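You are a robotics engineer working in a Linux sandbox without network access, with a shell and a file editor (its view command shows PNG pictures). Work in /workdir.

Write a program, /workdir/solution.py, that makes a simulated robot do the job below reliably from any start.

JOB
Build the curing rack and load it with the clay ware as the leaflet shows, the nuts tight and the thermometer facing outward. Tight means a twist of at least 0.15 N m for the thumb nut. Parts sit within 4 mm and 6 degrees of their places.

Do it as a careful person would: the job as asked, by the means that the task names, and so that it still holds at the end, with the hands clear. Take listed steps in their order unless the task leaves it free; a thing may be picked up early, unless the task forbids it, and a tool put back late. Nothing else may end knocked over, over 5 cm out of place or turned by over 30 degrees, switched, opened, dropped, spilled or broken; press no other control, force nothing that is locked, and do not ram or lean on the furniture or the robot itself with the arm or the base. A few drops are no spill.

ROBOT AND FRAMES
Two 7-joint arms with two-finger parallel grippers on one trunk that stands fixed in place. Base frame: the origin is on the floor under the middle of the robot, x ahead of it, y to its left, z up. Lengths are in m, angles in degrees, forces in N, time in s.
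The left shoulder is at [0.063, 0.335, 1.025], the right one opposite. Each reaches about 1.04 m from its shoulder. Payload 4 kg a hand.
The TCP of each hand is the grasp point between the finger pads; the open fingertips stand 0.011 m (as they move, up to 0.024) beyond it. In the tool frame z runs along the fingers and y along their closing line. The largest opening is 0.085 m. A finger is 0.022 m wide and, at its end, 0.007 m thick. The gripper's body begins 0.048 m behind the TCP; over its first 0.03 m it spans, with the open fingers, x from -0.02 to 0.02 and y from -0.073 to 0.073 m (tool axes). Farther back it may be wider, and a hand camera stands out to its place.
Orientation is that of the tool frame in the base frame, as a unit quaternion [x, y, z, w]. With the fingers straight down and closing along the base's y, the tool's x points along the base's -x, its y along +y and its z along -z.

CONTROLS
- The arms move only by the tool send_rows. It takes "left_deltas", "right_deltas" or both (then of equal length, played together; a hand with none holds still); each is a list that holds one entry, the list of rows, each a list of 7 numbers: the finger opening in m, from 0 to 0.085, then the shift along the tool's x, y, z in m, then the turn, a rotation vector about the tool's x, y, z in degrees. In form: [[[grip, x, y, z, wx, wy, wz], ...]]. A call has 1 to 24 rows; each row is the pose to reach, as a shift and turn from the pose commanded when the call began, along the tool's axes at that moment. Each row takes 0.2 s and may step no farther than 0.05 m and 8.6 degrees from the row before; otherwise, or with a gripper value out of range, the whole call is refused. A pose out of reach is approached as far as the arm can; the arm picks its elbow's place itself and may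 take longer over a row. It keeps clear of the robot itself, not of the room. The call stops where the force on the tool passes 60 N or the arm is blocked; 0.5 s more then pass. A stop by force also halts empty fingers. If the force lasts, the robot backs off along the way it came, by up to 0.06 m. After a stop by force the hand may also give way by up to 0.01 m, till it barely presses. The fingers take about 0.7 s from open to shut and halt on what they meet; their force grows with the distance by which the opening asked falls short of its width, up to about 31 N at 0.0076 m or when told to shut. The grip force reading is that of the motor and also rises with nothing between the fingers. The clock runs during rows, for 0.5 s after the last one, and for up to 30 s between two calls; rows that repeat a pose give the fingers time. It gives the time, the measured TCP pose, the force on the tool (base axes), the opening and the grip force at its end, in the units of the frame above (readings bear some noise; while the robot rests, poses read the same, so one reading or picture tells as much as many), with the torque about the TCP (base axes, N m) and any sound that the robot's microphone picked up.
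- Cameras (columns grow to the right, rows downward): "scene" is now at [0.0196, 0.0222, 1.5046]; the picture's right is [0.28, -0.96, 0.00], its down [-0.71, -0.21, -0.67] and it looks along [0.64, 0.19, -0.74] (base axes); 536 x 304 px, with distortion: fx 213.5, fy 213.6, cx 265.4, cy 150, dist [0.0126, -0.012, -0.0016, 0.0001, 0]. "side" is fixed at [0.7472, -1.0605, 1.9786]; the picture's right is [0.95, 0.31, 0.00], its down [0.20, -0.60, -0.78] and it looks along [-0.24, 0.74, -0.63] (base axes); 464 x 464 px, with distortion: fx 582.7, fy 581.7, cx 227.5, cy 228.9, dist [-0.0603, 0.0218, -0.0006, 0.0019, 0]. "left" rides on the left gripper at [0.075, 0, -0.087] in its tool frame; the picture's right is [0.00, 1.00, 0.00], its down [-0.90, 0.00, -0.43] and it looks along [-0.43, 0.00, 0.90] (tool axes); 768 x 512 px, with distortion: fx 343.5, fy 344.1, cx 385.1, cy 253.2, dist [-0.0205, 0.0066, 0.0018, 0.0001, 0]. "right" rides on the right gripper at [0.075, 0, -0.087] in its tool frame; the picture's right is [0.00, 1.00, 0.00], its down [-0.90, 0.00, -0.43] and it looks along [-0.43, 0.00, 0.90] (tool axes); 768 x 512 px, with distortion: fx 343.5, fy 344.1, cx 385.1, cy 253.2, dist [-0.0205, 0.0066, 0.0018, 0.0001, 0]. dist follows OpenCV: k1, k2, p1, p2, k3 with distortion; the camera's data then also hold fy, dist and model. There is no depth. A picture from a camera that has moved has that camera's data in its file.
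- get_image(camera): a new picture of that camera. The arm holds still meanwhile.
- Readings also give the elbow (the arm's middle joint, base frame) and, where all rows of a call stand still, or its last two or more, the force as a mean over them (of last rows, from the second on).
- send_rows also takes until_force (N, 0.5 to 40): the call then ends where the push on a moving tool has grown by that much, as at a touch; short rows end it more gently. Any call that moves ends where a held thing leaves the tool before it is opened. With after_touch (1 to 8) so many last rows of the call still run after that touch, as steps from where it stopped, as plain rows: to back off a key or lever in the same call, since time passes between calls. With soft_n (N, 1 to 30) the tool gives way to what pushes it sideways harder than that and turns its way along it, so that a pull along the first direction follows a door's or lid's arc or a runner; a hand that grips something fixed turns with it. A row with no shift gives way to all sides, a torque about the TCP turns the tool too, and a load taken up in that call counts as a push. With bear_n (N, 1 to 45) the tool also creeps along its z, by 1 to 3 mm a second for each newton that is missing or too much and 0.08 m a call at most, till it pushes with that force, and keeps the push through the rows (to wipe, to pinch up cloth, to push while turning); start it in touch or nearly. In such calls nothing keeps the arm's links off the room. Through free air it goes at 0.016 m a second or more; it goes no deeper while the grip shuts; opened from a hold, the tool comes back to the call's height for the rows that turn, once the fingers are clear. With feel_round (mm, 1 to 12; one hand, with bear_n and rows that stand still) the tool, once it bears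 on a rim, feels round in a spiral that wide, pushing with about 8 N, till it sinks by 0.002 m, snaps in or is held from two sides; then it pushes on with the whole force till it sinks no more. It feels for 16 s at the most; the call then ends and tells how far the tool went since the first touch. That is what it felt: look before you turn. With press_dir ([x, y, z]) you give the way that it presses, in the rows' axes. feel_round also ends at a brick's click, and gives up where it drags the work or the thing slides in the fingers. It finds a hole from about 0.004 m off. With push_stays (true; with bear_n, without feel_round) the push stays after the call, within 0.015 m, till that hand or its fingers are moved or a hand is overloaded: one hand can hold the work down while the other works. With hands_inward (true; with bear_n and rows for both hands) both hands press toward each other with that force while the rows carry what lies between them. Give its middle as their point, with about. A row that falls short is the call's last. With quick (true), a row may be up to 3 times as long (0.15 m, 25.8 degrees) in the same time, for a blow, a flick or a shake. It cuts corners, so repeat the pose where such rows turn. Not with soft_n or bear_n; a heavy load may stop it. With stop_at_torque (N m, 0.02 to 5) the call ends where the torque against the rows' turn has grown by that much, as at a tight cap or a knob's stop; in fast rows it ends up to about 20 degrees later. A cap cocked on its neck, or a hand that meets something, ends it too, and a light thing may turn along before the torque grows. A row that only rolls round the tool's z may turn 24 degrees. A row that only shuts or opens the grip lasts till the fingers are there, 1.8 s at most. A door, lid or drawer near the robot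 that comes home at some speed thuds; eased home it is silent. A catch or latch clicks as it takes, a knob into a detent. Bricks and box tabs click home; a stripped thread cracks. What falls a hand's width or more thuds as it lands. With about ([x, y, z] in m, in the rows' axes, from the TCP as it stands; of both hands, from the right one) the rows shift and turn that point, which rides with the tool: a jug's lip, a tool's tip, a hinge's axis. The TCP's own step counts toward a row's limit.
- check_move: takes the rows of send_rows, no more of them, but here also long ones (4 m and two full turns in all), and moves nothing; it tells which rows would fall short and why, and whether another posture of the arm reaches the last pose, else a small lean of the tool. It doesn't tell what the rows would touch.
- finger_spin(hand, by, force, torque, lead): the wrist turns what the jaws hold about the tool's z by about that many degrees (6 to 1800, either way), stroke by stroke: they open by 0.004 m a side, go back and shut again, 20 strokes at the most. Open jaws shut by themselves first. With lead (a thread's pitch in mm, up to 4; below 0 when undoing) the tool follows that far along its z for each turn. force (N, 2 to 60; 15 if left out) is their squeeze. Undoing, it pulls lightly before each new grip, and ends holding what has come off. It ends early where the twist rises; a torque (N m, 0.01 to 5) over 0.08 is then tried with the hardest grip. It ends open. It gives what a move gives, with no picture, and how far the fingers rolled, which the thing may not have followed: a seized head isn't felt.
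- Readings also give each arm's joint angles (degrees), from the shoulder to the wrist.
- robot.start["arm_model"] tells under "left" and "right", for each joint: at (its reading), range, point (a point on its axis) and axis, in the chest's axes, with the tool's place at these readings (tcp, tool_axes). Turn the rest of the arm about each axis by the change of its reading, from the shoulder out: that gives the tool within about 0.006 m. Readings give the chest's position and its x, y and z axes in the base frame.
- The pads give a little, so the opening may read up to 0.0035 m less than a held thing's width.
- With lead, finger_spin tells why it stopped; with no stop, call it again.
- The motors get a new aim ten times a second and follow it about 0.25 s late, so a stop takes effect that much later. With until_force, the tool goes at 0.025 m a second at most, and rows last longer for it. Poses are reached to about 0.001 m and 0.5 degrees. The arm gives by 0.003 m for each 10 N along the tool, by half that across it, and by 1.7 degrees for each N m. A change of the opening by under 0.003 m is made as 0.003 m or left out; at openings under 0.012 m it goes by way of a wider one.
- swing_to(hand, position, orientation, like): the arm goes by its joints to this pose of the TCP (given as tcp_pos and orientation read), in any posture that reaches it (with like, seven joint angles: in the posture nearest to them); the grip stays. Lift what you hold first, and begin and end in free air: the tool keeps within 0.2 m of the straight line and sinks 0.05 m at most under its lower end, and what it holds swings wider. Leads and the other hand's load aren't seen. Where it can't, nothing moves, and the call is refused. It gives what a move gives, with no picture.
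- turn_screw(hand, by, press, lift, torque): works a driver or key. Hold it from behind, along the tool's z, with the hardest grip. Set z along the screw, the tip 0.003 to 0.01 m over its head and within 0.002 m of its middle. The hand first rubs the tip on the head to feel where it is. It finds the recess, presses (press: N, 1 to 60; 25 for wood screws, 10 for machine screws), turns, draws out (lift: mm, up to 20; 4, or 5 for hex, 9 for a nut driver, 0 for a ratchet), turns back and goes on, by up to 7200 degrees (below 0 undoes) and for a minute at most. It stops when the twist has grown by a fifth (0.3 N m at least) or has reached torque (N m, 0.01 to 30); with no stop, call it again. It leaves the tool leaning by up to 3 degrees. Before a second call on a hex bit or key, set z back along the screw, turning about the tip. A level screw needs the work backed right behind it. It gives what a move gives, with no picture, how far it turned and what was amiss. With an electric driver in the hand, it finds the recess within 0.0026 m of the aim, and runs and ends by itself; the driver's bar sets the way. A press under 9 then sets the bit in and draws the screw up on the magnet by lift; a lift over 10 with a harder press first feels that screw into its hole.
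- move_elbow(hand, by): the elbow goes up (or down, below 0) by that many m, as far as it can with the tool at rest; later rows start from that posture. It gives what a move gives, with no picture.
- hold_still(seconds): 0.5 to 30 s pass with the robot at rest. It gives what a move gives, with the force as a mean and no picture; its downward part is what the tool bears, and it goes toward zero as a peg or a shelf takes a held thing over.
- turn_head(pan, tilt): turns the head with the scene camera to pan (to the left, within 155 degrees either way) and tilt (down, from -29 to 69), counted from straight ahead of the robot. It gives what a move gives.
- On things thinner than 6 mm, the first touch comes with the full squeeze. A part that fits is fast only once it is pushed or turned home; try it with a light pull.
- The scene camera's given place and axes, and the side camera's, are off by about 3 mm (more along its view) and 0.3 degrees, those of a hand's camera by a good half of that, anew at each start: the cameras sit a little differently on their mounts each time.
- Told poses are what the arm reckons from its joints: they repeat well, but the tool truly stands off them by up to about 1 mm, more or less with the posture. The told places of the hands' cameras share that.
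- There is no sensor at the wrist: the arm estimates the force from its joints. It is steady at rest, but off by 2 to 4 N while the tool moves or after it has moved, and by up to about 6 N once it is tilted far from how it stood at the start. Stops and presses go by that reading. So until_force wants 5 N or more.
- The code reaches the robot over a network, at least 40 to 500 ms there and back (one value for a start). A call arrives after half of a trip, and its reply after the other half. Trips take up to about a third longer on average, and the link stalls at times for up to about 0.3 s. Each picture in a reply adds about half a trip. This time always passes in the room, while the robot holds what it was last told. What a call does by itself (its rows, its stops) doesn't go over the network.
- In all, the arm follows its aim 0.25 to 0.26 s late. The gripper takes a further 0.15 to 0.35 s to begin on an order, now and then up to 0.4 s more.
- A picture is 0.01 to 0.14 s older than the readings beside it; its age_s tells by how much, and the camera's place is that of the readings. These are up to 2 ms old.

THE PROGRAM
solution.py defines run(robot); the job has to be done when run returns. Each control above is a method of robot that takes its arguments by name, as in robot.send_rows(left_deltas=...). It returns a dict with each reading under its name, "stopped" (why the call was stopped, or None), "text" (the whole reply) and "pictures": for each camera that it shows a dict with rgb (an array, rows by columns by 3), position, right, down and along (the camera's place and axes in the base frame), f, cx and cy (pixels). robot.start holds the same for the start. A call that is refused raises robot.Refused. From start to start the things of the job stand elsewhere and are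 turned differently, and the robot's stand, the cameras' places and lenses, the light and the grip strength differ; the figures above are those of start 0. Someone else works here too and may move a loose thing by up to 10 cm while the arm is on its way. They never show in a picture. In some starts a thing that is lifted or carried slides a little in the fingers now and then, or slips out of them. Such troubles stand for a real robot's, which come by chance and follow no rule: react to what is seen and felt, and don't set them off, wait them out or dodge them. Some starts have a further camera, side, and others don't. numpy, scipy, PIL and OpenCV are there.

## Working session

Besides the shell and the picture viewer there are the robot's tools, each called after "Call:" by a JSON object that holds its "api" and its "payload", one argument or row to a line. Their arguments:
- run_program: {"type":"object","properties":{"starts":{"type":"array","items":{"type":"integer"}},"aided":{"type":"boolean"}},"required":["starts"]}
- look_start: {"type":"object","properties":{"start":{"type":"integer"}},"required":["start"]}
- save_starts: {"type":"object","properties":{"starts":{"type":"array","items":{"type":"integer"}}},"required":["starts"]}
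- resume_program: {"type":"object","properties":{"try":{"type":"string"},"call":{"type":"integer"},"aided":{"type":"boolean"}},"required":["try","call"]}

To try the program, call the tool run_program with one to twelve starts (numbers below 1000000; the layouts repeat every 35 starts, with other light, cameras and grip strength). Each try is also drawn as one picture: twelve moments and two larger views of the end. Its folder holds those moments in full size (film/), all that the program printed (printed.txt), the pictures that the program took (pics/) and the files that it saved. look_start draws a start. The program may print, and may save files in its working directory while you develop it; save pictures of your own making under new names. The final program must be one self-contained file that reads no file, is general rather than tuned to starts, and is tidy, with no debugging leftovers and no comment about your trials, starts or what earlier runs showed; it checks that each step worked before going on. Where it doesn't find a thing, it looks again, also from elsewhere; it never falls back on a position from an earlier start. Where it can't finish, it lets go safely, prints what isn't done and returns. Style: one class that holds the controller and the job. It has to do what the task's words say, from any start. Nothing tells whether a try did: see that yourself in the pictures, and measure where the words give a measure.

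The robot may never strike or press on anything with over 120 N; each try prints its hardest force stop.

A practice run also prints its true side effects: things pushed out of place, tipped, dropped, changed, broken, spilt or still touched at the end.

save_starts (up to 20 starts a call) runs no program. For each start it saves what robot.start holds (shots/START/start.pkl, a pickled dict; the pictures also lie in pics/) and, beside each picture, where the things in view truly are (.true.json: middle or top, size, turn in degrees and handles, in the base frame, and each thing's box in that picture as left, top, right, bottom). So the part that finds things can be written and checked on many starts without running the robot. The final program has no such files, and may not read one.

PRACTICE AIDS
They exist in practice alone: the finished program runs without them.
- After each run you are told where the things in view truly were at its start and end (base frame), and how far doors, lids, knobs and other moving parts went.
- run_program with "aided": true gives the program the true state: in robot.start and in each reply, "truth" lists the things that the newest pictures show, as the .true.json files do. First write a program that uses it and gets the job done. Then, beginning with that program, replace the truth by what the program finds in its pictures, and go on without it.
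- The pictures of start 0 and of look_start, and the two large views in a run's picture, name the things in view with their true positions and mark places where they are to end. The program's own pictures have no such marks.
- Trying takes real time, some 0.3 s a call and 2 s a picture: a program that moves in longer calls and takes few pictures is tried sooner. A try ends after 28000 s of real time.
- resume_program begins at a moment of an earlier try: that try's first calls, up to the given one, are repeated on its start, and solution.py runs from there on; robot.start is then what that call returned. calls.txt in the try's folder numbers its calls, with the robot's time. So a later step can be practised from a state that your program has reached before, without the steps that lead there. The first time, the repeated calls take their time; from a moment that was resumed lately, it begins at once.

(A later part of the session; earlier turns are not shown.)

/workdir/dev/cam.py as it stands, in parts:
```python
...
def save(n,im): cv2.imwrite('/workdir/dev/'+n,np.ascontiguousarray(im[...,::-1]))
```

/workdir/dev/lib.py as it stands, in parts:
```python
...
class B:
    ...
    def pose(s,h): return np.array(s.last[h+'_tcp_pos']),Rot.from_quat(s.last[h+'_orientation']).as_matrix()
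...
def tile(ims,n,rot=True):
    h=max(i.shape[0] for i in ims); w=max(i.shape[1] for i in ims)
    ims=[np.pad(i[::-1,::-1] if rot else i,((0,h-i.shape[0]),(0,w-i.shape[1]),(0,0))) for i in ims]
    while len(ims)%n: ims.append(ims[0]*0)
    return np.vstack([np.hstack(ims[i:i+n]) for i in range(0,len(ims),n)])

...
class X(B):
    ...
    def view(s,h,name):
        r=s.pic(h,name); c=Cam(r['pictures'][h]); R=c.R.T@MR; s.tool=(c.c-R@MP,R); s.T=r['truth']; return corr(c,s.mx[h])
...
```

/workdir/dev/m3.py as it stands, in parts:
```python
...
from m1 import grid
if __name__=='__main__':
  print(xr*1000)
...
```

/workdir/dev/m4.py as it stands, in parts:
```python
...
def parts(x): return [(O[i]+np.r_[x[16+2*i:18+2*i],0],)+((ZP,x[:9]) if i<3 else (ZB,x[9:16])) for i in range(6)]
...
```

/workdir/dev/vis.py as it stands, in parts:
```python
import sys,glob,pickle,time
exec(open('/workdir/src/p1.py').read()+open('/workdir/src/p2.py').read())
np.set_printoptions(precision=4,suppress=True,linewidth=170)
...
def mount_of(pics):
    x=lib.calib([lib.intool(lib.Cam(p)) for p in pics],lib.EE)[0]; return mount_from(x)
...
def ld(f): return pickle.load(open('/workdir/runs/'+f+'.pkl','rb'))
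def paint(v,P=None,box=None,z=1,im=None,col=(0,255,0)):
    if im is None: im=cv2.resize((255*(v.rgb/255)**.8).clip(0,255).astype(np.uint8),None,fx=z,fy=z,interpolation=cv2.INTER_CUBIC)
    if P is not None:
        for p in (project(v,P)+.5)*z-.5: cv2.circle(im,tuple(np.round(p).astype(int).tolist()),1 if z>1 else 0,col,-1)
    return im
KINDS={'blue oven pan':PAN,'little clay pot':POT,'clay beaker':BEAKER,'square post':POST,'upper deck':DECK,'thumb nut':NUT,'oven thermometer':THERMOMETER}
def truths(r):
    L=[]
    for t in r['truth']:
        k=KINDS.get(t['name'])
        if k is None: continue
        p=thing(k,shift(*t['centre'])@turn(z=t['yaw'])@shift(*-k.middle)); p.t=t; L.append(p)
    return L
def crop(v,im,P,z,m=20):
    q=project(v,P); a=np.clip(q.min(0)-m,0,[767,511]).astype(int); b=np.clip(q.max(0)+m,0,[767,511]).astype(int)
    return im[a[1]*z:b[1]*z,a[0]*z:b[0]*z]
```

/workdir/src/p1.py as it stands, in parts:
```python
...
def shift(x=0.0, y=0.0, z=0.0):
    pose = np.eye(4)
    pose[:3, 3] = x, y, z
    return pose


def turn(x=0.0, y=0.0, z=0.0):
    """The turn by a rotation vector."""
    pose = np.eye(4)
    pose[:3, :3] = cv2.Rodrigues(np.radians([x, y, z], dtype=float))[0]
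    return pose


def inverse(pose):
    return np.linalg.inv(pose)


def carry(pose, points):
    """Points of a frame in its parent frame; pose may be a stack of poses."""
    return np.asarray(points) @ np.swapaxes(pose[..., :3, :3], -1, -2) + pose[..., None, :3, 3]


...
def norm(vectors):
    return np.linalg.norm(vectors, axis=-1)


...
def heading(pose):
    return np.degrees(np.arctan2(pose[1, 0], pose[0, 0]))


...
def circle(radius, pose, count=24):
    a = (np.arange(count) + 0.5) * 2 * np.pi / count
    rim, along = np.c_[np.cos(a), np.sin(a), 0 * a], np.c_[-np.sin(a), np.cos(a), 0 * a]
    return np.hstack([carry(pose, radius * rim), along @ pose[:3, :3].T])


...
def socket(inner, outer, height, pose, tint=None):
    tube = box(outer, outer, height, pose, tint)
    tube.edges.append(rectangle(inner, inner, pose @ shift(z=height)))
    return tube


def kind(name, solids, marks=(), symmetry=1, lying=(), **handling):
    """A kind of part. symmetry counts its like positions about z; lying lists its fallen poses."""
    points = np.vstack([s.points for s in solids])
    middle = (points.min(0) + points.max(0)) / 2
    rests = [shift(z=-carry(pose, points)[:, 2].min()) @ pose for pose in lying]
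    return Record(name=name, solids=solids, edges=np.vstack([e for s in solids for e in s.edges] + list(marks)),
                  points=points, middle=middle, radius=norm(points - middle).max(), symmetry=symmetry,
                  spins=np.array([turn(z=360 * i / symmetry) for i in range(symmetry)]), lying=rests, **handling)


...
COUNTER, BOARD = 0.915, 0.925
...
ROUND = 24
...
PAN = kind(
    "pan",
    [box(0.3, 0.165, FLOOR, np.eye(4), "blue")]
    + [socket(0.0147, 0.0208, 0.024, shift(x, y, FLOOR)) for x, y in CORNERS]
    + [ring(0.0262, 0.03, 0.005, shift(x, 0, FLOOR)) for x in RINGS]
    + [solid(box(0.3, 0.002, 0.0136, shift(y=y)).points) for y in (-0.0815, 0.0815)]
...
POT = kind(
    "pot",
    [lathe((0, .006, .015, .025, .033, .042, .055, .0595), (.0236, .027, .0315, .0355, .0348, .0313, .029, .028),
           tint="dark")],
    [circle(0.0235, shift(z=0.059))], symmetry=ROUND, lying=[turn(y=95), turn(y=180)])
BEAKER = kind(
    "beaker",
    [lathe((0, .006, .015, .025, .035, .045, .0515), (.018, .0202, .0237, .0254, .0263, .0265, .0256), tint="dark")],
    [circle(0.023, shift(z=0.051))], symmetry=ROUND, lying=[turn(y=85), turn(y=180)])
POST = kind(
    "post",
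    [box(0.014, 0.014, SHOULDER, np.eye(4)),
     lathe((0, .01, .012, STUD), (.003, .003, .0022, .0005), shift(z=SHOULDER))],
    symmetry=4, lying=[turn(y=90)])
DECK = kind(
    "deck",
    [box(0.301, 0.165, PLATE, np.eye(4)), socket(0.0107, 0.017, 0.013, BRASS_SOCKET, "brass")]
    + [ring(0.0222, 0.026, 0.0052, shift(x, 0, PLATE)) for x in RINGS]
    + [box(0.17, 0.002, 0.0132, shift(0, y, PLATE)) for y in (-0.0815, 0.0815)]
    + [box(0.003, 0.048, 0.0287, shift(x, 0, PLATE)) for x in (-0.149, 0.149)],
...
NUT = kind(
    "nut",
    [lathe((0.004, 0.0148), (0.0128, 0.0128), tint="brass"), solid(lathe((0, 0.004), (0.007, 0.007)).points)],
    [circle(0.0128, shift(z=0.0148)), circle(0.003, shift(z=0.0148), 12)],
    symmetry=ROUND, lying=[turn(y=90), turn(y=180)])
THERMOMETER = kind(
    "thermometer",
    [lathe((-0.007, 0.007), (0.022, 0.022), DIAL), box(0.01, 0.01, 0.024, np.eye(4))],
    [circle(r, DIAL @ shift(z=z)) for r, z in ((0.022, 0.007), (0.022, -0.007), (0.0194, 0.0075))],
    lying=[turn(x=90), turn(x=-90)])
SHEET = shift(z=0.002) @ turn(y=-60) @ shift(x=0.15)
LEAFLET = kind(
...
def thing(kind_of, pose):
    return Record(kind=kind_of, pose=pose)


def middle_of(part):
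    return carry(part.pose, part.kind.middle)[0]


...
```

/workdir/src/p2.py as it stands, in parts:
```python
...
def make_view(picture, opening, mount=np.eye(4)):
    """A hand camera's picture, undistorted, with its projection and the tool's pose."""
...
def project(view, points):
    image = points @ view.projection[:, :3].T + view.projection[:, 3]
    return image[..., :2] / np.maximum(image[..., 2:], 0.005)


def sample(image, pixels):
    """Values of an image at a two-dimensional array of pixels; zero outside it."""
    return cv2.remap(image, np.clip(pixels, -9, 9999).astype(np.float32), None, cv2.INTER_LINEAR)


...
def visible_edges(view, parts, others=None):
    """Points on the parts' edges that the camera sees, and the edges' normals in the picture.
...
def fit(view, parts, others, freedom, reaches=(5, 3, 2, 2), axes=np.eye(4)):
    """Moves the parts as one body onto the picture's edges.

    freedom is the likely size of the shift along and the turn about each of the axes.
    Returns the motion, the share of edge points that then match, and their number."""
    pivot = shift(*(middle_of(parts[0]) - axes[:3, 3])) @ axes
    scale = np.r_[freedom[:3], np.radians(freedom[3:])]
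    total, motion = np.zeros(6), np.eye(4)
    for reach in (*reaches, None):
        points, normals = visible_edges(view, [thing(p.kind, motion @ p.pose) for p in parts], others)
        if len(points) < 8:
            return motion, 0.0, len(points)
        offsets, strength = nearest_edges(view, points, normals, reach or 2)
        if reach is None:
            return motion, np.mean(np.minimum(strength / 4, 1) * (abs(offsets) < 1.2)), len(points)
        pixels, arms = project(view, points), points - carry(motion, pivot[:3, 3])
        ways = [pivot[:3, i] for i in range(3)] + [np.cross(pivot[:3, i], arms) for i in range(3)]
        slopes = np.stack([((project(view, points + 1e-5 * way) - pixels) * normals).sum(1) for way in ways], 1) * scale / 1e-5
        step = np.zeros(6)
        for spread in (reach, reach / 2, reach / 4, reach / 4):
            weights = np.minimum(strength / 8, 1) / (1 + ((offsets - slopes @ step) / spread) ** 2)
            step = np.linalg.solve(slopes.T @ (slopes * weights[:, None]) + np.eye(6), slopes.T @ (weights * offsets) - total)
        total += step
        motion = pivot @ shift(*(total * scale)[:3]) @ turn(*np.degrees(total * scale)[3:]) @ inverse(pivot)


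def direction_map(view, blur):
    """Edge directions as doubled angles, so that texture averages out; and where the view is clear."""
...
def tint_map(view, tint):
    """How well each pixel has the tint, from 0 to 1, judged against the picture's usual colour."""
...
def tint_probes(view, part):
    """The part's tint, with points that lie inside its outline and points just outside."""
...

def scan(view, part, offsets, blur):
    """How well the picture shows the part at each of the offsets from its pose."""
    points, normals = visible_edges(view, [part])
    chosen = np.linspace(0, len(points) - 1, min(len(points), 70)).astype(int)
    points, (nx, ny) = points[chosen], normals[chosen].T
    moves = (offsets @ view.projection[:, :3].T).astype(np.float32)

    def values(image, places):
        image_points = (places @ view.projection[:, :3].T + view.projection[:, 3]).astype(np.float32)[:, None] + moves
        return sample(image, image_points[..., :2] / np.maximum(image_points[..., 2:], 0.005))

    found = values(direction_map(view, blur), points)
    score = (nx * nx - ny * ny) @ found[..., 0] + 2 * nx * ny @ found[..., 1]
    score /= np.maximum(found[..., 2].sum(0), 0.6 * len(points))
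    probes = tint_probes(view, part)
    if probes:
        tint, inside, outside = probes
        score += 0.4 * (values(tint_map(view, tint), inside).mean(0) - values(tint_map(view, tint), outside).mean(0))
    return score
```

View /workdir/dev/a.png

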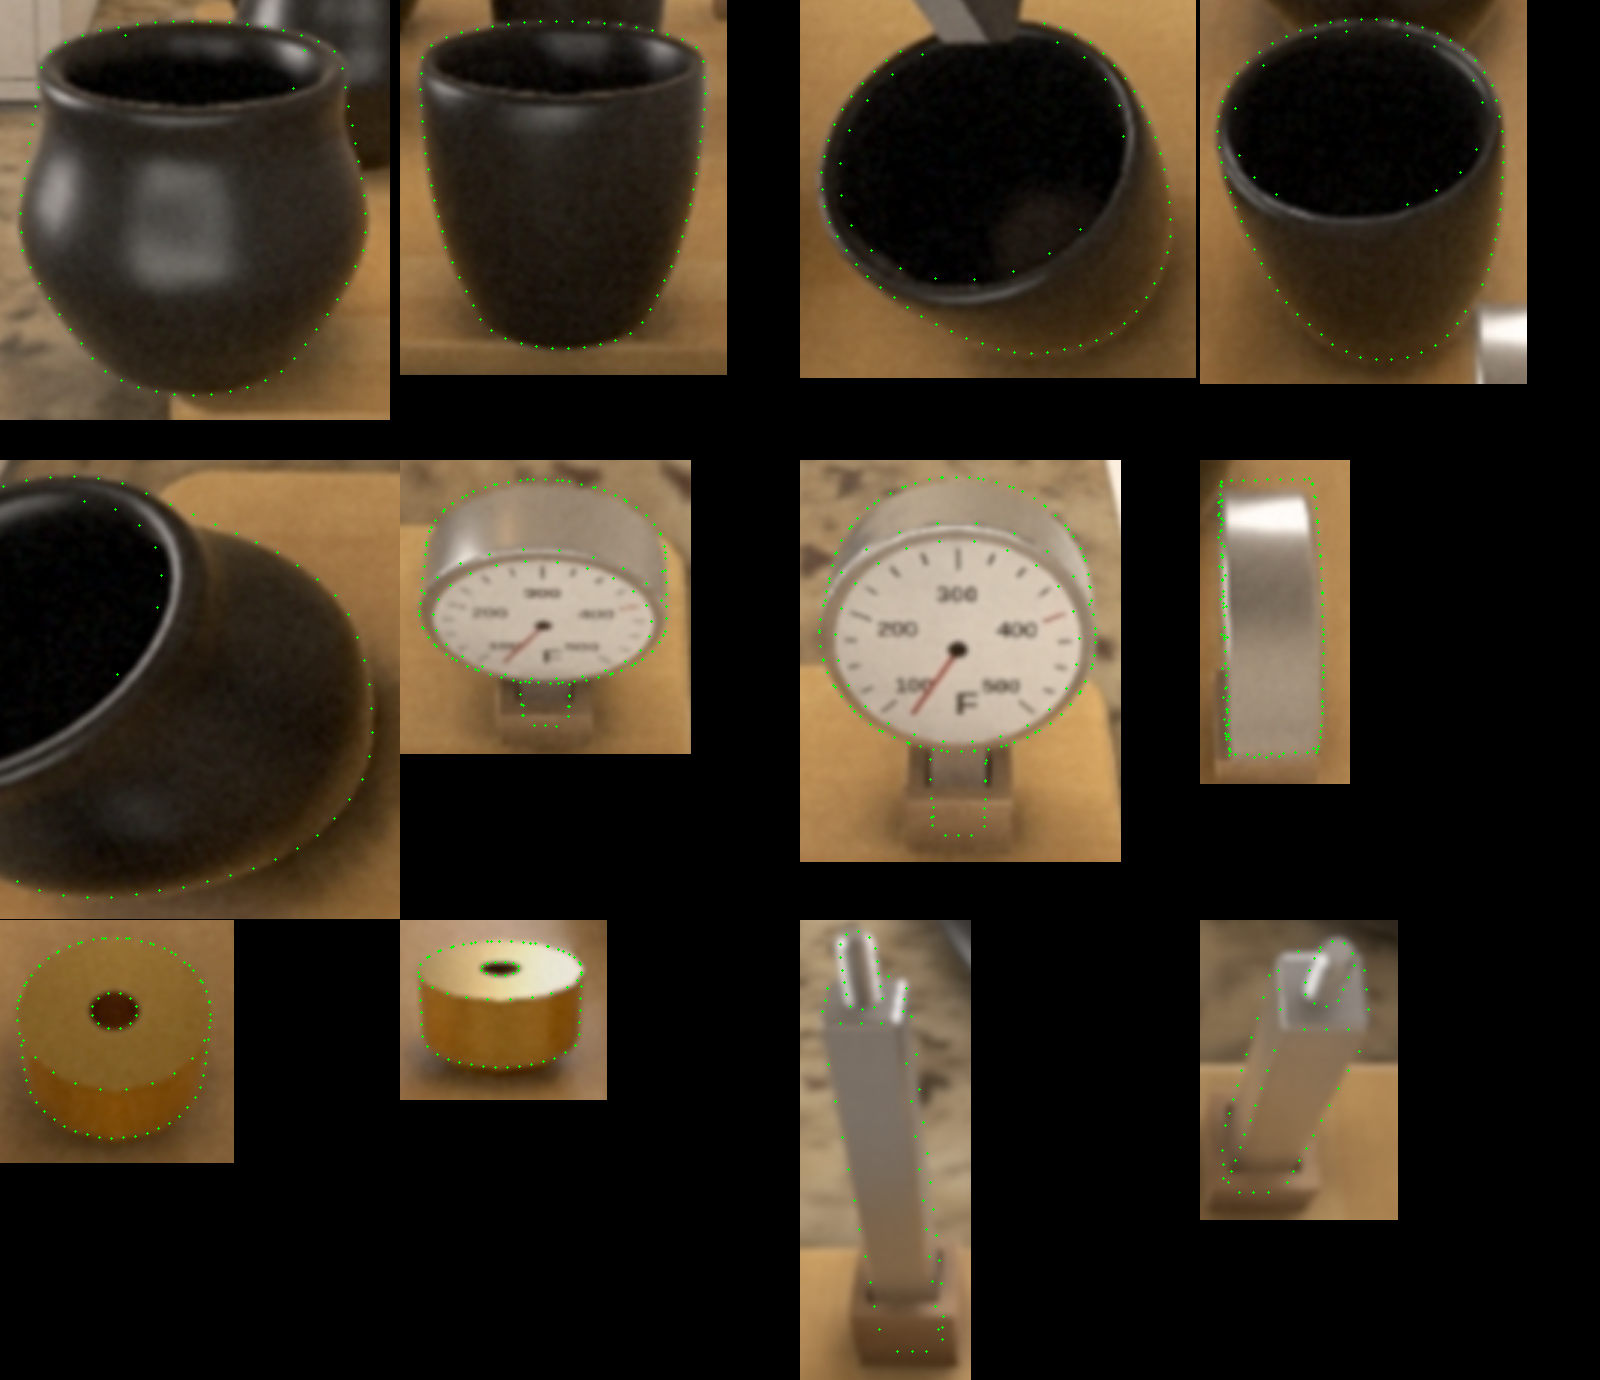

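```bash
cd /workdir/dev; cat > t5.py <<'E'
from vis import *
ML=mount_of([ld('006_start0/'+n)['pic'] for n in ('post0','post1','deck0')]);MR=mount_of([ld('006_start0/'+n)['pic'] for n in ('th0','nut0','th2')])
ims=[]
for name,M,kd,near,H in [('post0',ML,POST,(.534,.617),(.0152,.0215,.019)),('post1',ML,POST,(.604,.617),(.0152,.0215,.019)),('post1',ML,POST,(.464,.617),(.0152,.0215,.019)),('post2',ML,POST,(.464,.617),(.0152,.0215,.019)),('th0',MR,THERMOMETER,(.73,-.29),(.0115,.0185,.013)),('th1',MR,THERMOMETER,(.73,-.29),(.0115,.0185,.013)),('th3',MR,THERMOMETER,(.73,-.29),(.0115,.0185,.013))]:
    d=ld('006_start0/'+name); v=make_view(d['pic'],.085,M); T=truths(d['r'])
    p=min([t for t in T if t.kind is kd],key=lambda t:norm(t.pose[:2,3]-near)); O=[t for t in T if t is not p]
    h=thing(kind('h',[socket(*H,np.eye(4))]),p.pose)
    m,q,n=fit(v,[p,h],O,[.004,.004,.0001,.01,.01,3]); print(q,n)
    P,_=visible_edges(v,[thing(x.kind,m@x.pose) for x in (p,h)],O); z=6
    ims.append(crop(v,paint(v,P,z=z),carry(m@h.pose,h.kind.points),z,12)[:460,:400])
save('a.png',tile(ims,4))
E
python3 t5.py
```

```text
0.6082400432100562 90
0.6508520627260315 86
0.5835645422148379 90
0.6935740341996081 97
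0.6258307274659989 155
0.6547619047619048 168
0.6468862871421996 145
```

View /workdir/dev/a.png

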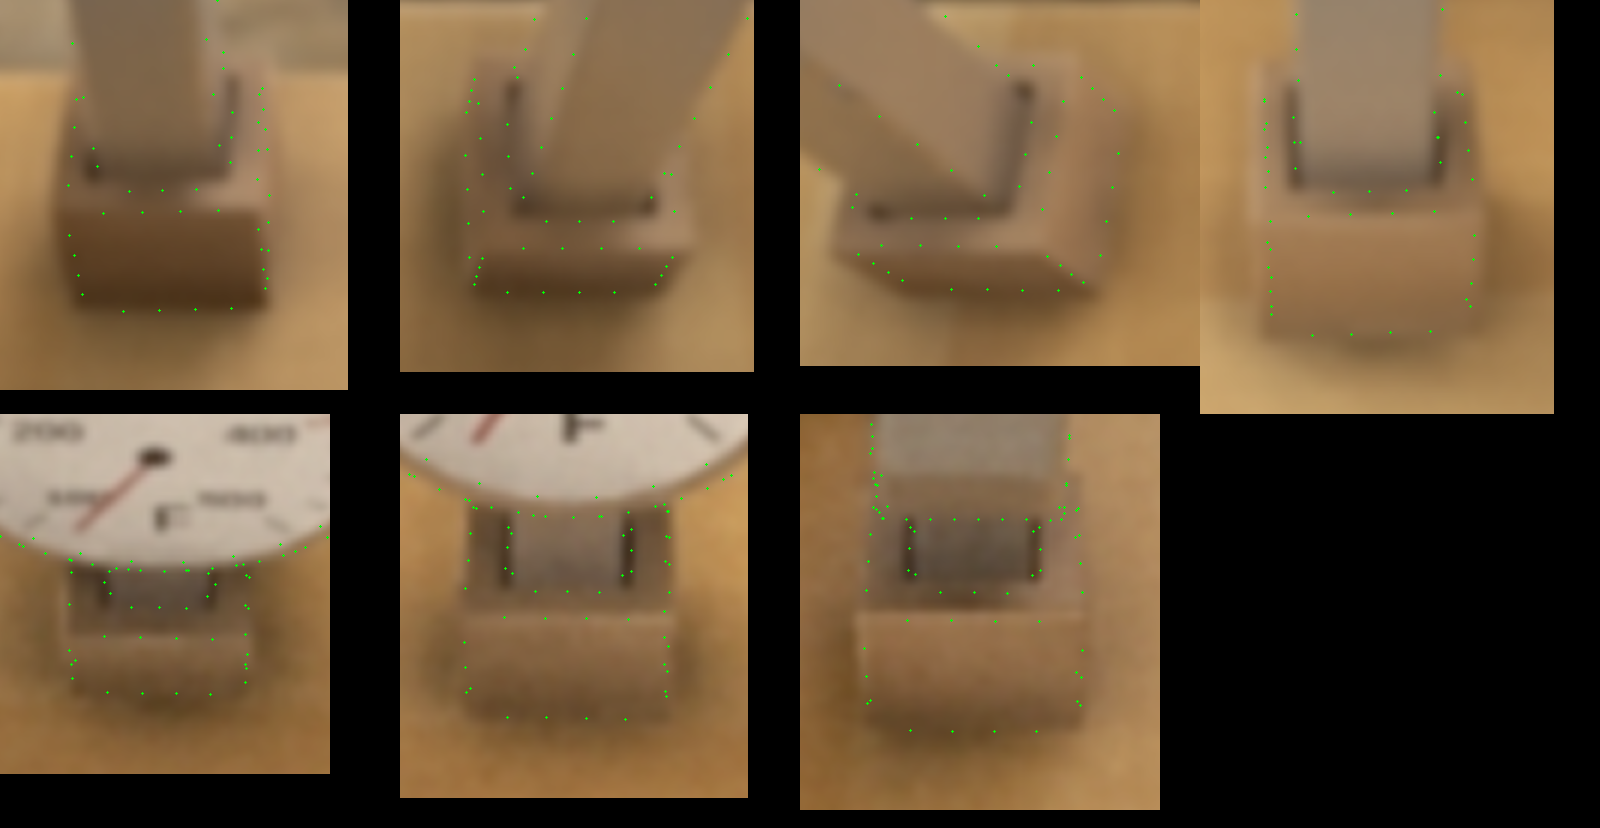

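```bash
cd /workdir; python3 - <<'E'
s=open('src/p1.py').read()
s=s.replace('''           tint="dark")],
    [circle(0.0235, shift(z=0.059))], symmetry''','''           tint="dark")],
    symmetry''')
s=s.replace('''    [circle(0.023, shift(z=0.051))], symmetry''','''    symmetry''')
s=s.replace('''edges=np.vstack([e for s in solids for e in s.edges] + list(marks)),''','''edges=np.vstack([np.zeros((0, 6))] + [e for s in solids for e in s.edges] + list(marks)),''')
s=s.replace('''SHEET = shift''','''POST_HOLDER = kind("holder", [socket(0.0152, 0.0232, 0.02, np.eye(4))])
STEM_HOLDER = kind("holder", [socket(0.0112, 0.0192, 0.014, np.eye(4))])
SHEET = shift''')
s=s.replace('''def middle_of(part):''','''def moved(parts, motion):
    return [thing(part.kind, motion @ part.pose) for part in parts]


def middle_of(part):''')
open('src/p1.py','w').write(s)
s=open('src/p2.py').read()
s=s[:s.index('def scan(')]
s=s.replace("[thing(p.kind, motion @ p.pose) for p in parts]","moved(parts, motion)")
s+='''def scan(view, parts, offsets, blur):
    """How well the picture shows the parts at each of the offsets from their poses."""
    points, normals = visible_edges(view, parts)
    chosen = np.linspace(0, len(points) - 1, min(len(points), 50)).astype(int)
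    points, (nx, ny) = points[chosen], normals[chosen].T.astype(np.float32)
    moves = (view.projection[:, :3] @ offsets.T).astype(np.float32)[:, None]

    def values(image, places):
        u, v, w = (view.projection[:, :3] @ places.T + view.projection[:, 3:]).astype(np.float32)[..., None] + moves
        w = 1 / np.maximum(w, 0.02)
        return cv2.remap(image, u * w, v * w, cv2.INTER_LINEAR)

    found = values(direction_map(view, blur), points)
    score = (nx * nx - ny * ny) @ found[..., 0] + 2 * nx * ny @ found[..., 1]
    score /= np.maximum(found[..., 2].sum(0), 0.6 * len(points))
    probes = tint_probes(view, parts[0])
    if probes:
        tint, inside, outside = probes
        score += 0.4 * (values(tint_map(view, tint), inside).mean(0) - values(tint_map(view, tint), outside).mean(0))
    return score


def sightings(view, parts, guesses, half, count):
    """The most promising motions of the parts within half a square's side of each of the guessed ones."""
    pixel = max(view.eye[2] - middle_of(parts[0])[2], 0.1) / view.lens[0, 0]
    blur = 4.0 if parts[0].kind.radius > 0.1 else 1.5
    steps = np.linspace(-half, half, 1 + 2 * int(np.ceil(half / (1.5 * blur * pixel))))
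    offsets = np.array([(x, y, 0) for x in steps for y in steps])
    peaks = []
    for guess in guesses:
        group = moved(parts, guess)
        usable = np.flatnonzero(sample(view.clear, project(view, middle_of(group[0]) + offsets)[None])[0])
        if len(usable):
            scores = np.zeros(len(offsets), np.float32)
            scores[usable] = scan(view, group, offsets[usable], blur)
            tops = scores * (scores == cv2.dilate(scores.reshape(len(steps), -1), np.ones((5, 5))).ravel())
            peaks += [(tops[i], shift(*offsets[i]) @ guess) for i in np.argsort(-tops)[:3] if tops[i] > 0]
    kept = []
    for score, motion in sorted(peaks, key=lambda peak: -peak[0]):
        pose = motion @ parts[0].pose
        if not any(norm(pose[:3, 3] - other[:3, 3]) < 0.2 * parts[0].kind.radius + 0.004
                   and np.trace(pose[:3, :3].T @ other[:3, :3]) > 2.6 for other in (k[1] @ parts[0].pose for k in kept)):
            kept.append((score, motion))
            if len(kept) == count:
                break
    return kept
'''
open('src/p2.py','w').write(s)
E
cd dev; cat > t6.py <<'E'
from vis import *
def load_start(st):
    V=[];TT={}
    for h in ('right','left'):
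        ds=[ld(f'018_start{st}/{h}{i}') for i in range(4)]
        M=mount_of([d['pic'] for d in ds[:2]])
        for d in ds[:3]: V.append(make_view(d['pic'],.085,M))
        for d in ds:
            for p in truths(d['r']): TT[tuple(p.t['centre'])]=p
    return V,list(TT.values())
def guesses(view,k):
    big=k.radius>.1; half=.45 if big else .06
    yaws=[0] if k.symmetry==ROUND else np.arange(0,360/k.symmetry,4 if big else 22.5)
    g=[0] if big else np.arange(-4,5)*.12
    z=COUNTER if k is PAN else BOARD
    return [shift(view.eye[0]+x,view.eye[1]+y,z)@turn(z=a) for x in g for y in g if .2<view.eye[0]+x<.9 and -.1<=x<.4 for a in yaws],half
if __name__=='__main__':
  for st in map(int,sys.argv[1:]):
    V,T=load_start(st); print('==',st)
    for k in (PAN,DECK,POT,BEAKER,NUT,POST,THERMOMETER):
        t0=time.time(); G=[thing(k,np.eye(4))]+[thing(h,np.eye(4)) for h in {'post':[POST_HOLDER],'thermometer':[STEM_HOLDER]}.get(k.name,[])]
        good=[];bad=[]
        for i,v in enumerate(V):
            g,half=guesses(v,k)
            for sc,m in sightings(v,G,g,half,3 if k.radius>.1 else 8):
                m2,q,n=fit(v,moved(G,m),[],[.005,.005,.003,.5,.5,.01 if k.symmetry==ROUND else 3 if k.radius>.1 else 10],(6,4,3,2,2) if k.radius>.1 else (3,2,2))
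                p=thing(k,m2@m); tt=[t for t in T if t.kind is k]; t=min(tt,key=lambda t:norm(middle_of(t)-middle_of(p))); e=norm(middle_of(t)-middle_of(p))
                a=(heading(t.pose)-heading(p.pose)+180/k.symmetry)%(360/k.symmetry)-180/k.symmetry
                (good if e<.012 and abs(a)<(30 if k.radius<.1 else 5) else bad).append((round(float(sc),2),round(q,2),i,[t is u for u in tt].index(True),round(e*1000),round(a)))
        best={}
        for g in good: best[g[3]]=max(best.get(g[3],(0,0)),g,key=lambda g:g[0]+g[1])
        print(f'{k.name:7.7s} {time.time()-t0:.1f}s {len(best)}/{len(tt)}',' '.join(f'{g[0]}/{g[1]:.2f}({g[4]})' for g in best.values()),'| BAD',' '.join(f'{g[0]}/{g[1]:.2f}(v{g[2]} {g[4]},{g[5]})' for g in sorted(bad,key=lambda g:-g[0]-g[1])[:3]))
E
python3 t6.py 37 40 43
```

```text
== 37
pan     1.3s 1/1 0.63/0.65(4) | BAD 0.39/0.49(v4 75,2) 0.4/0.35(v3 78,-3) 0.41/0.33(v3 76,-7)
deck    2.5s 1/1 0.55/0.76(3) | BAD 0.29/0.45(v3 10,179) 0.3/0.31(v3 73,62) 0.3/0.29(v5 9,6)
pot     0.5s 3/3 1.19/0.98(4) 0.89/0.69(4) 0.92/0.61(7) | BAD 0.45/0.54(v2 35,2) 0.43/0.53(v1 129,5) 0.39/0.56(v4 280,5)
beaker  0.3s 3/3 1.12/0.92(5) 0.98/0.97(6) 1.05/0.86(3) | BAD 0.77/0.77(v2 168,2) 0.76/0.78(v5 358,2) 0.87/0.66(v5 162,2)
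nut     0.3s 3/3 0.76/0.88(3) 0.79/0.84(3) 0.82/0.98(3) | BAD 0.63/0.93(v0 61,2) 0.62/0.44(v1 63,2) 0.5/0.51(v5 376,2)
post    0.7s 1/4 0.36/0.62(7) | BAD 0.31/0.56(v3 420,0) 0.3/0.52(v4 446,16) 0.25/0.56(v1 1117,3)
thermom 2.0s 0/1  | BAD 0.47/0.71(v1 223,-178) 0.39/0.73(v0 288,0) 0.44/0.67(v3 530,-180)
== 40
pan     1.8s 1/1 0.72/0.55(6) | BAD 0.57/0.36(v3 8,5) 0.5/0.36(v2 80,-8) 0.44/0.42(v3 79,2)
deck    2.6s 1/1 0.5/0.86(2) | BAD 0.32/0.67(v3 2,180) 0.31/0.45(v5 14,-177) 0.36/0.37(v3 86,-72)
pot     0.5s 3/3 1.07/1.00(3) 0.94/1.00(2) 0.98/0.89(2) | BAD 0.52/0.64(v5 97,0) 0.54/0.47(v2 113,-5) 0.49/0.51(v5 592,2)
beaker  0.4s 3/3 1.07/0.98(3) 0.7/1.00(2) 0.99/1.00(3) | BAD 0.8/0.83(v5 152,-6) 0.82/0.79(v2 146,-6) 0.74/0.81(v5 169,-6)
nut     0.4s 3/3 0.75/0.93(2) 0.72/0.90(2) 0.95/0.84(1) | BAD 0.71/0.89(v1 57,0) 0.51/0.65(v0 50,0) 0.36/0.52(v5 435,0)
post    0.8s 0/4  | BAD 0.29/0.67(v3 47,0) 0.34/0.55(v5 771,9) 0.32/0.54(v4 448,2)
thermom 2.1s 0/1  | BAD 0.45/0.85(v3 817,0) 0.41/0.79(v3 817,180) 0.39/0.71(v1 26,-91)
== 43
pan     1.7s 1/1 0.57/0.76(2) | BAD 0.47/0.37(v3 89,-4) 0.45/0.32(v4 88,7) 0.46/0.28(v2 79,-5)
deck    2.2s 1/1 0.41/0.39(4) | BAD 0.4/0.26(v4 95,-85) 0.38/0.24(v5 140,-172) 0.31/0.30(v3 22,-17)
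pot     0.4s 3/3 0.97/0.97(4) 0.79/0.58(9) 0.79/0.40(5) | BAD 0.72/0.42(v5 15,0) 0.57/0.50(v2 127,0) 0.35/0.60(v2 86,0)
beaker  0.3s 3/3 1.14/1.00(5) 1.03/1.00(3) 1.04/0.68(3) | BAD 0.77/0.83(v5 470,3) 0.76/0.72(v5 394,3) 0.69/0.75(v1 95,-2)
nut     0.3s 3/3 0.69/0.98(4) 0.55/0.88(3) 0.97/0.84(2) | BAD 0.73/0.89(v1 59,0) 0.39/0.91(v0 60,0) 0.48/0.52(v5 723,0)
post    0.7s 0/4  | BAD 0.47/0.59(v1 514,23) 0.33/0.56(v2 533,3) 0.4/0.49(v4 263,-2)
thermom 2.1s 1/1 0.33/0.49(2) | BAD 0.46/0.57(v3 827,-175) 0.41/0.60(v4 649,180) 0.4/0.61(v5 526,-177)
```

```bash
cd /workdir/dev; cat > t7.py <<'E'
from t6 import *
ims=[]
for st in (37,40,43,49,50,52):
    V,T=load_start(st); print('==',st,[ (inverse(V[i].tool@CAMERA)@V[i].camera)[:3,3].round(4) for i in (0,3)])
    for k in (PAN,DECK,BEAKER,POST,THERMOMETER):
      out=[]
      for t in [t for t in T if t.kind is k][:2]:
        for i,v in enumerate(V):
            G=[t]+[thing(h,t.pose) for h in {'post':[POST_HOLDER],'thermometer':[STEM_HOLDER]}.get(k.name,[])]
            if not sample(v.clear,project(v,middle_of(t)[None])[None])[0,0]: continue
            m,q,n=fit(v,G,[o for o in T if o is not t],[.005,.005,.0002,.1,.1,.01 if k.symmetry==ROUND else 3],(6,4,3,2,2) if k.radius>.1 else (3,2,2))
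            e=(carry(m,middle_of(t))[0]-middle_of(t))*1000
            out.append(f'v{i}:{e[0]:.1f},{e[1]:.1f} q{q:.2f} s{scan(v,moved(G,m),np.zeros((1,3)),1.5)[0]:.2f}')
      print(' ',k.name,' | '.join(out))
    v=V[4]; P=np.vstack([carry(t.pose,t.kind.points) for t in T if t.kind is POST]); ims.append(crop(v,paint(v,z=2),P,2,10)[:640,:240])
    v=V[1]; P=np.vstack([carry(t.pose,t.kind.points) for t in T if t.kind is THERMOMETER]); ims.append(crop(v,paint(v,z=2),P,2,20)[:640,:240])
save('a.png',tile(ims[::2]+ims[1::2],6,False)[:860])
E
python3 t7.py
```

```text
== 37 [array([-0.0019, -0.0001, -0.0015]), array([ 0.0016,  0.0004, -0.001 ])]
  pan v2:1.0,-0.1 q0.63 s1.01 | v3:1.2,-0.5 q0.69 s1.06 | v4:1.4,0.0 q0.71 s0.93 | v5:1.3,0.8 q0.65 s1.06
  deck v3:1.9,1.5 q0.80 s0.82 | v4:1.7,1.7 q0.76 s0.86 | v5:1.9,0.1 q0.56 s0.68
  beaker v0:2.9,0.3 q0.90 s1.21 | v1:2.3,0.9 q0.78 s1.04 | v2:1.7,-0.1 q1.00 s1.21 | v5:1.0,0.5 q1.00 s0.83 | v0:5.0,0.9 q0.97 s0.98 | v1:2.9,-0.5 q0.81 s1.11 | v2:3.1,-0.5 q1.00 s0.71 | v5:1.7,-0.6 q1.00 s0.60
  post v3:1.8,0.6 q0.72 s0.29 | v3:1.6,1.2 q0.64 s0.31 | v4:1.3,1.1 q0.50 s0.26
  thermometer v1:3.0,-0.9 q0.67 s0.51
== 40 [array([ 0.0008,  0.0009, -0.0028]), array([0.0005, 0.0008, 0.0018])]
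  pan v2:-1.6,0.4 q0.64 s1.01 | v3:-2.0,1.5 q0.70 s1.09 | v4:-1.7,2.5 q0.79 s0.79 | v5:-1.0,1.1 q0.70 s1.02
  deck v3:-0.6,-0.0 q0.84 s0.90 | v4:-0.5,0.6 q0.80 s0.83 | v5:0.2,0.6 q0.66 s0.74
  beaker v2:-0.8,0.5 q0.84 s1.06 | v5:-1.0,0.9 q1.00 s1.16 | v0:-1.5,0.3 q0.93 s1.11 | v1:-0.8,0.8 q0.88 s1.16 | v2:-0.0,0.9 q0.89 s1.11 | v5:-1.6,1.0 q1.00 s0.88
  post v3:-0.1,0.2 q0.58 s0.32 | v3:-0.3,-0.8 q0.75 s0.31 | v4:0.4,-0.3 q0.71 s0.36
  thermometer v1:-1.2,1.1 q0.73 s0.49
== 43 [array([-0.0004,  0.0014,  0.0019]), array([-0.0015,  0.0001,  0.0036])]
  pan v2:0.6,0.3 q0.69 s1.03 | v3:-1.8,2.7 q0.71 s0.84 | v4:-1.1,3.1 q0.66 s0.75 | v5:0.5,0.9 q0.74 s1.05
  deck v3:-0.0,1.6 q0.89 s0.91 | v4:0.8,1.5 q0.85 s0.98 | v5:1.2,-0.1 q0.73 s0.87
  beaker v0:1.2,-0.2 q0.79 s1.21 | v1:2.7,-0.2 q0.67 s1.17 | v2:1.6,0.8 q0.91 s1.20 | v0:2.1,0.4 q1.00 s1.03 | v1:1.3,0.2 q0.94 s1.24 | v2:1.5,0.6 q1.00 s0.81
  post v3:-0.1,1.3 q0.60 s0.34 | v4:1.8,0.9 q0.66 s0.34 | v3:-0.5,0.8 q0.69 s0.38 | v4:0.5,0.9 q0.54 s0.26
  thermometer v1:1.2,0.9 q0.54 s0.41
== 49 [array([-0.0004,  0.0005,  0.0005]), array([-0.0002, -0.0003,  0.002 ])]
  pan v0:0.7,1.4 q0.62 s0.95 | v1:0.6,-0.7 q0.62 s0.81 | v2:-0.1,1.8 q0.67 s1.04 | v5:-0.5,2.2 q0.68 s1.01
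  deck v3:0.7,1.8 q0.84 s0.86 | v4:0.5,2.3 q0.72 s0.87 | v5:1.0,1.5 q0.72 s0.87
  beaker v0:0.6,1.4 q0.76 s1.13 | v2:0.1,1.1 q1.00 s0.92 | v0:1.0,0.7 q0.89 s1.07 | v1:0.4,0.5 q1.00 s1.22 | v2:-0.5,1.4 q1.00 s1.11
  post v3:0.8,1.4 q0.57 s0.33 | v4:0.7,1.6 q0.56 s0.35 | v5:0.6,0.7 q0.72 s0.41 | v3:1.1,1.2 q0.59 s0.37 | v4:-0.4,0.6 q0.57 s0.33 | v5:0.7,1.3 q0.75 s0.45
  thermometer v1:-0.5,1.5 q0.59 s0.39
== 50 [array([-0.0001,  0.001 ,  0.0029]), array([-0.0001,  0.0004,  0.0001])]
  pan v0:-0.5,-1.8 q0.78 s0.96 | v1:-0.0,-1.9 q0.74 s0.83 | v2:0.5,-1.3 q0.71 s1.12 | v5:0.3,0.9 q0.75 s1.09
  deck v2:-0.2,-3.2 q0.70 s0.63 | v3:0.7,1.4 q0.88 s0.96 | v4:0.8,1.5 q0.84 s0.95 | v5:0.1,0.4 q0.78 s0.89
  beaker v0:0.8,-0.6 q0.98 s1.23 | v1:0.6,-0.8 q0.96 s1.10 | v2:1.4,-1.4 q0.97 s1.22 | v0:1.5,0.0 q0.96 s1.16 | v1:1.4,-0.6 q0.86 s1.13 | v2:2.4,-1.0 q1.00 s0.85
  post v3:1.1,0.6 q0.67 s0.36 | v4:0.8,0.4 q0.73 s0.36 | v5:0.5,-0.2 q0.85 s0.42 | v3:1.0,0.9 q0.74 s0.37 | v4:0.9,0.5 q0.78 s0.39 | v5:0.1,-0.4 q0.77 s0.47
  thermometer v1:1.0,-0.6 q0.76 s0.45
== 52 [array([-0.0015,  0.0005,  0.0006]), array([-0.0004,  0.0013,  0.0013])]
  pan v2:0.4,-0.2 q0.66 s1.03 | v3:-0.7,0.6 q0.69 s0.97 | v4:-0.0,-0.4 q0.70 s0.61 | v5:-0.6,0.3 q0.68 s1.10
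  deck v3:-0.2,0.1 q0.84 s0.94 | v4:-0.1,0.6 q0.79 s0.88 | v5:-0.1,-0.9 q0.70 s0.87
  beaker v0:1.4,-0.6 q0.81 s1.23 | v1:0.2,0.4 q0.68 s1.14 | v2:1.8,-0.4 q0.91 s1.14 | v0:0.8,-1.2 q0.96 s1.00 | v2:1.3,-0.3 q0.91 s1.12 | v5:-0.1,0.7 q0.91 s0.98
  post v3:0.6,-0.6 q0.72 s0.36 | v4:1.2,-0.2 q0.77 s0.36 | v3:0.6,-0.8 q0.71 s0.35 | v4:0.4,-0.6 q0.76 s0.35
  thermometer v1:2.0,-0.1 q0.57 s0.51
```

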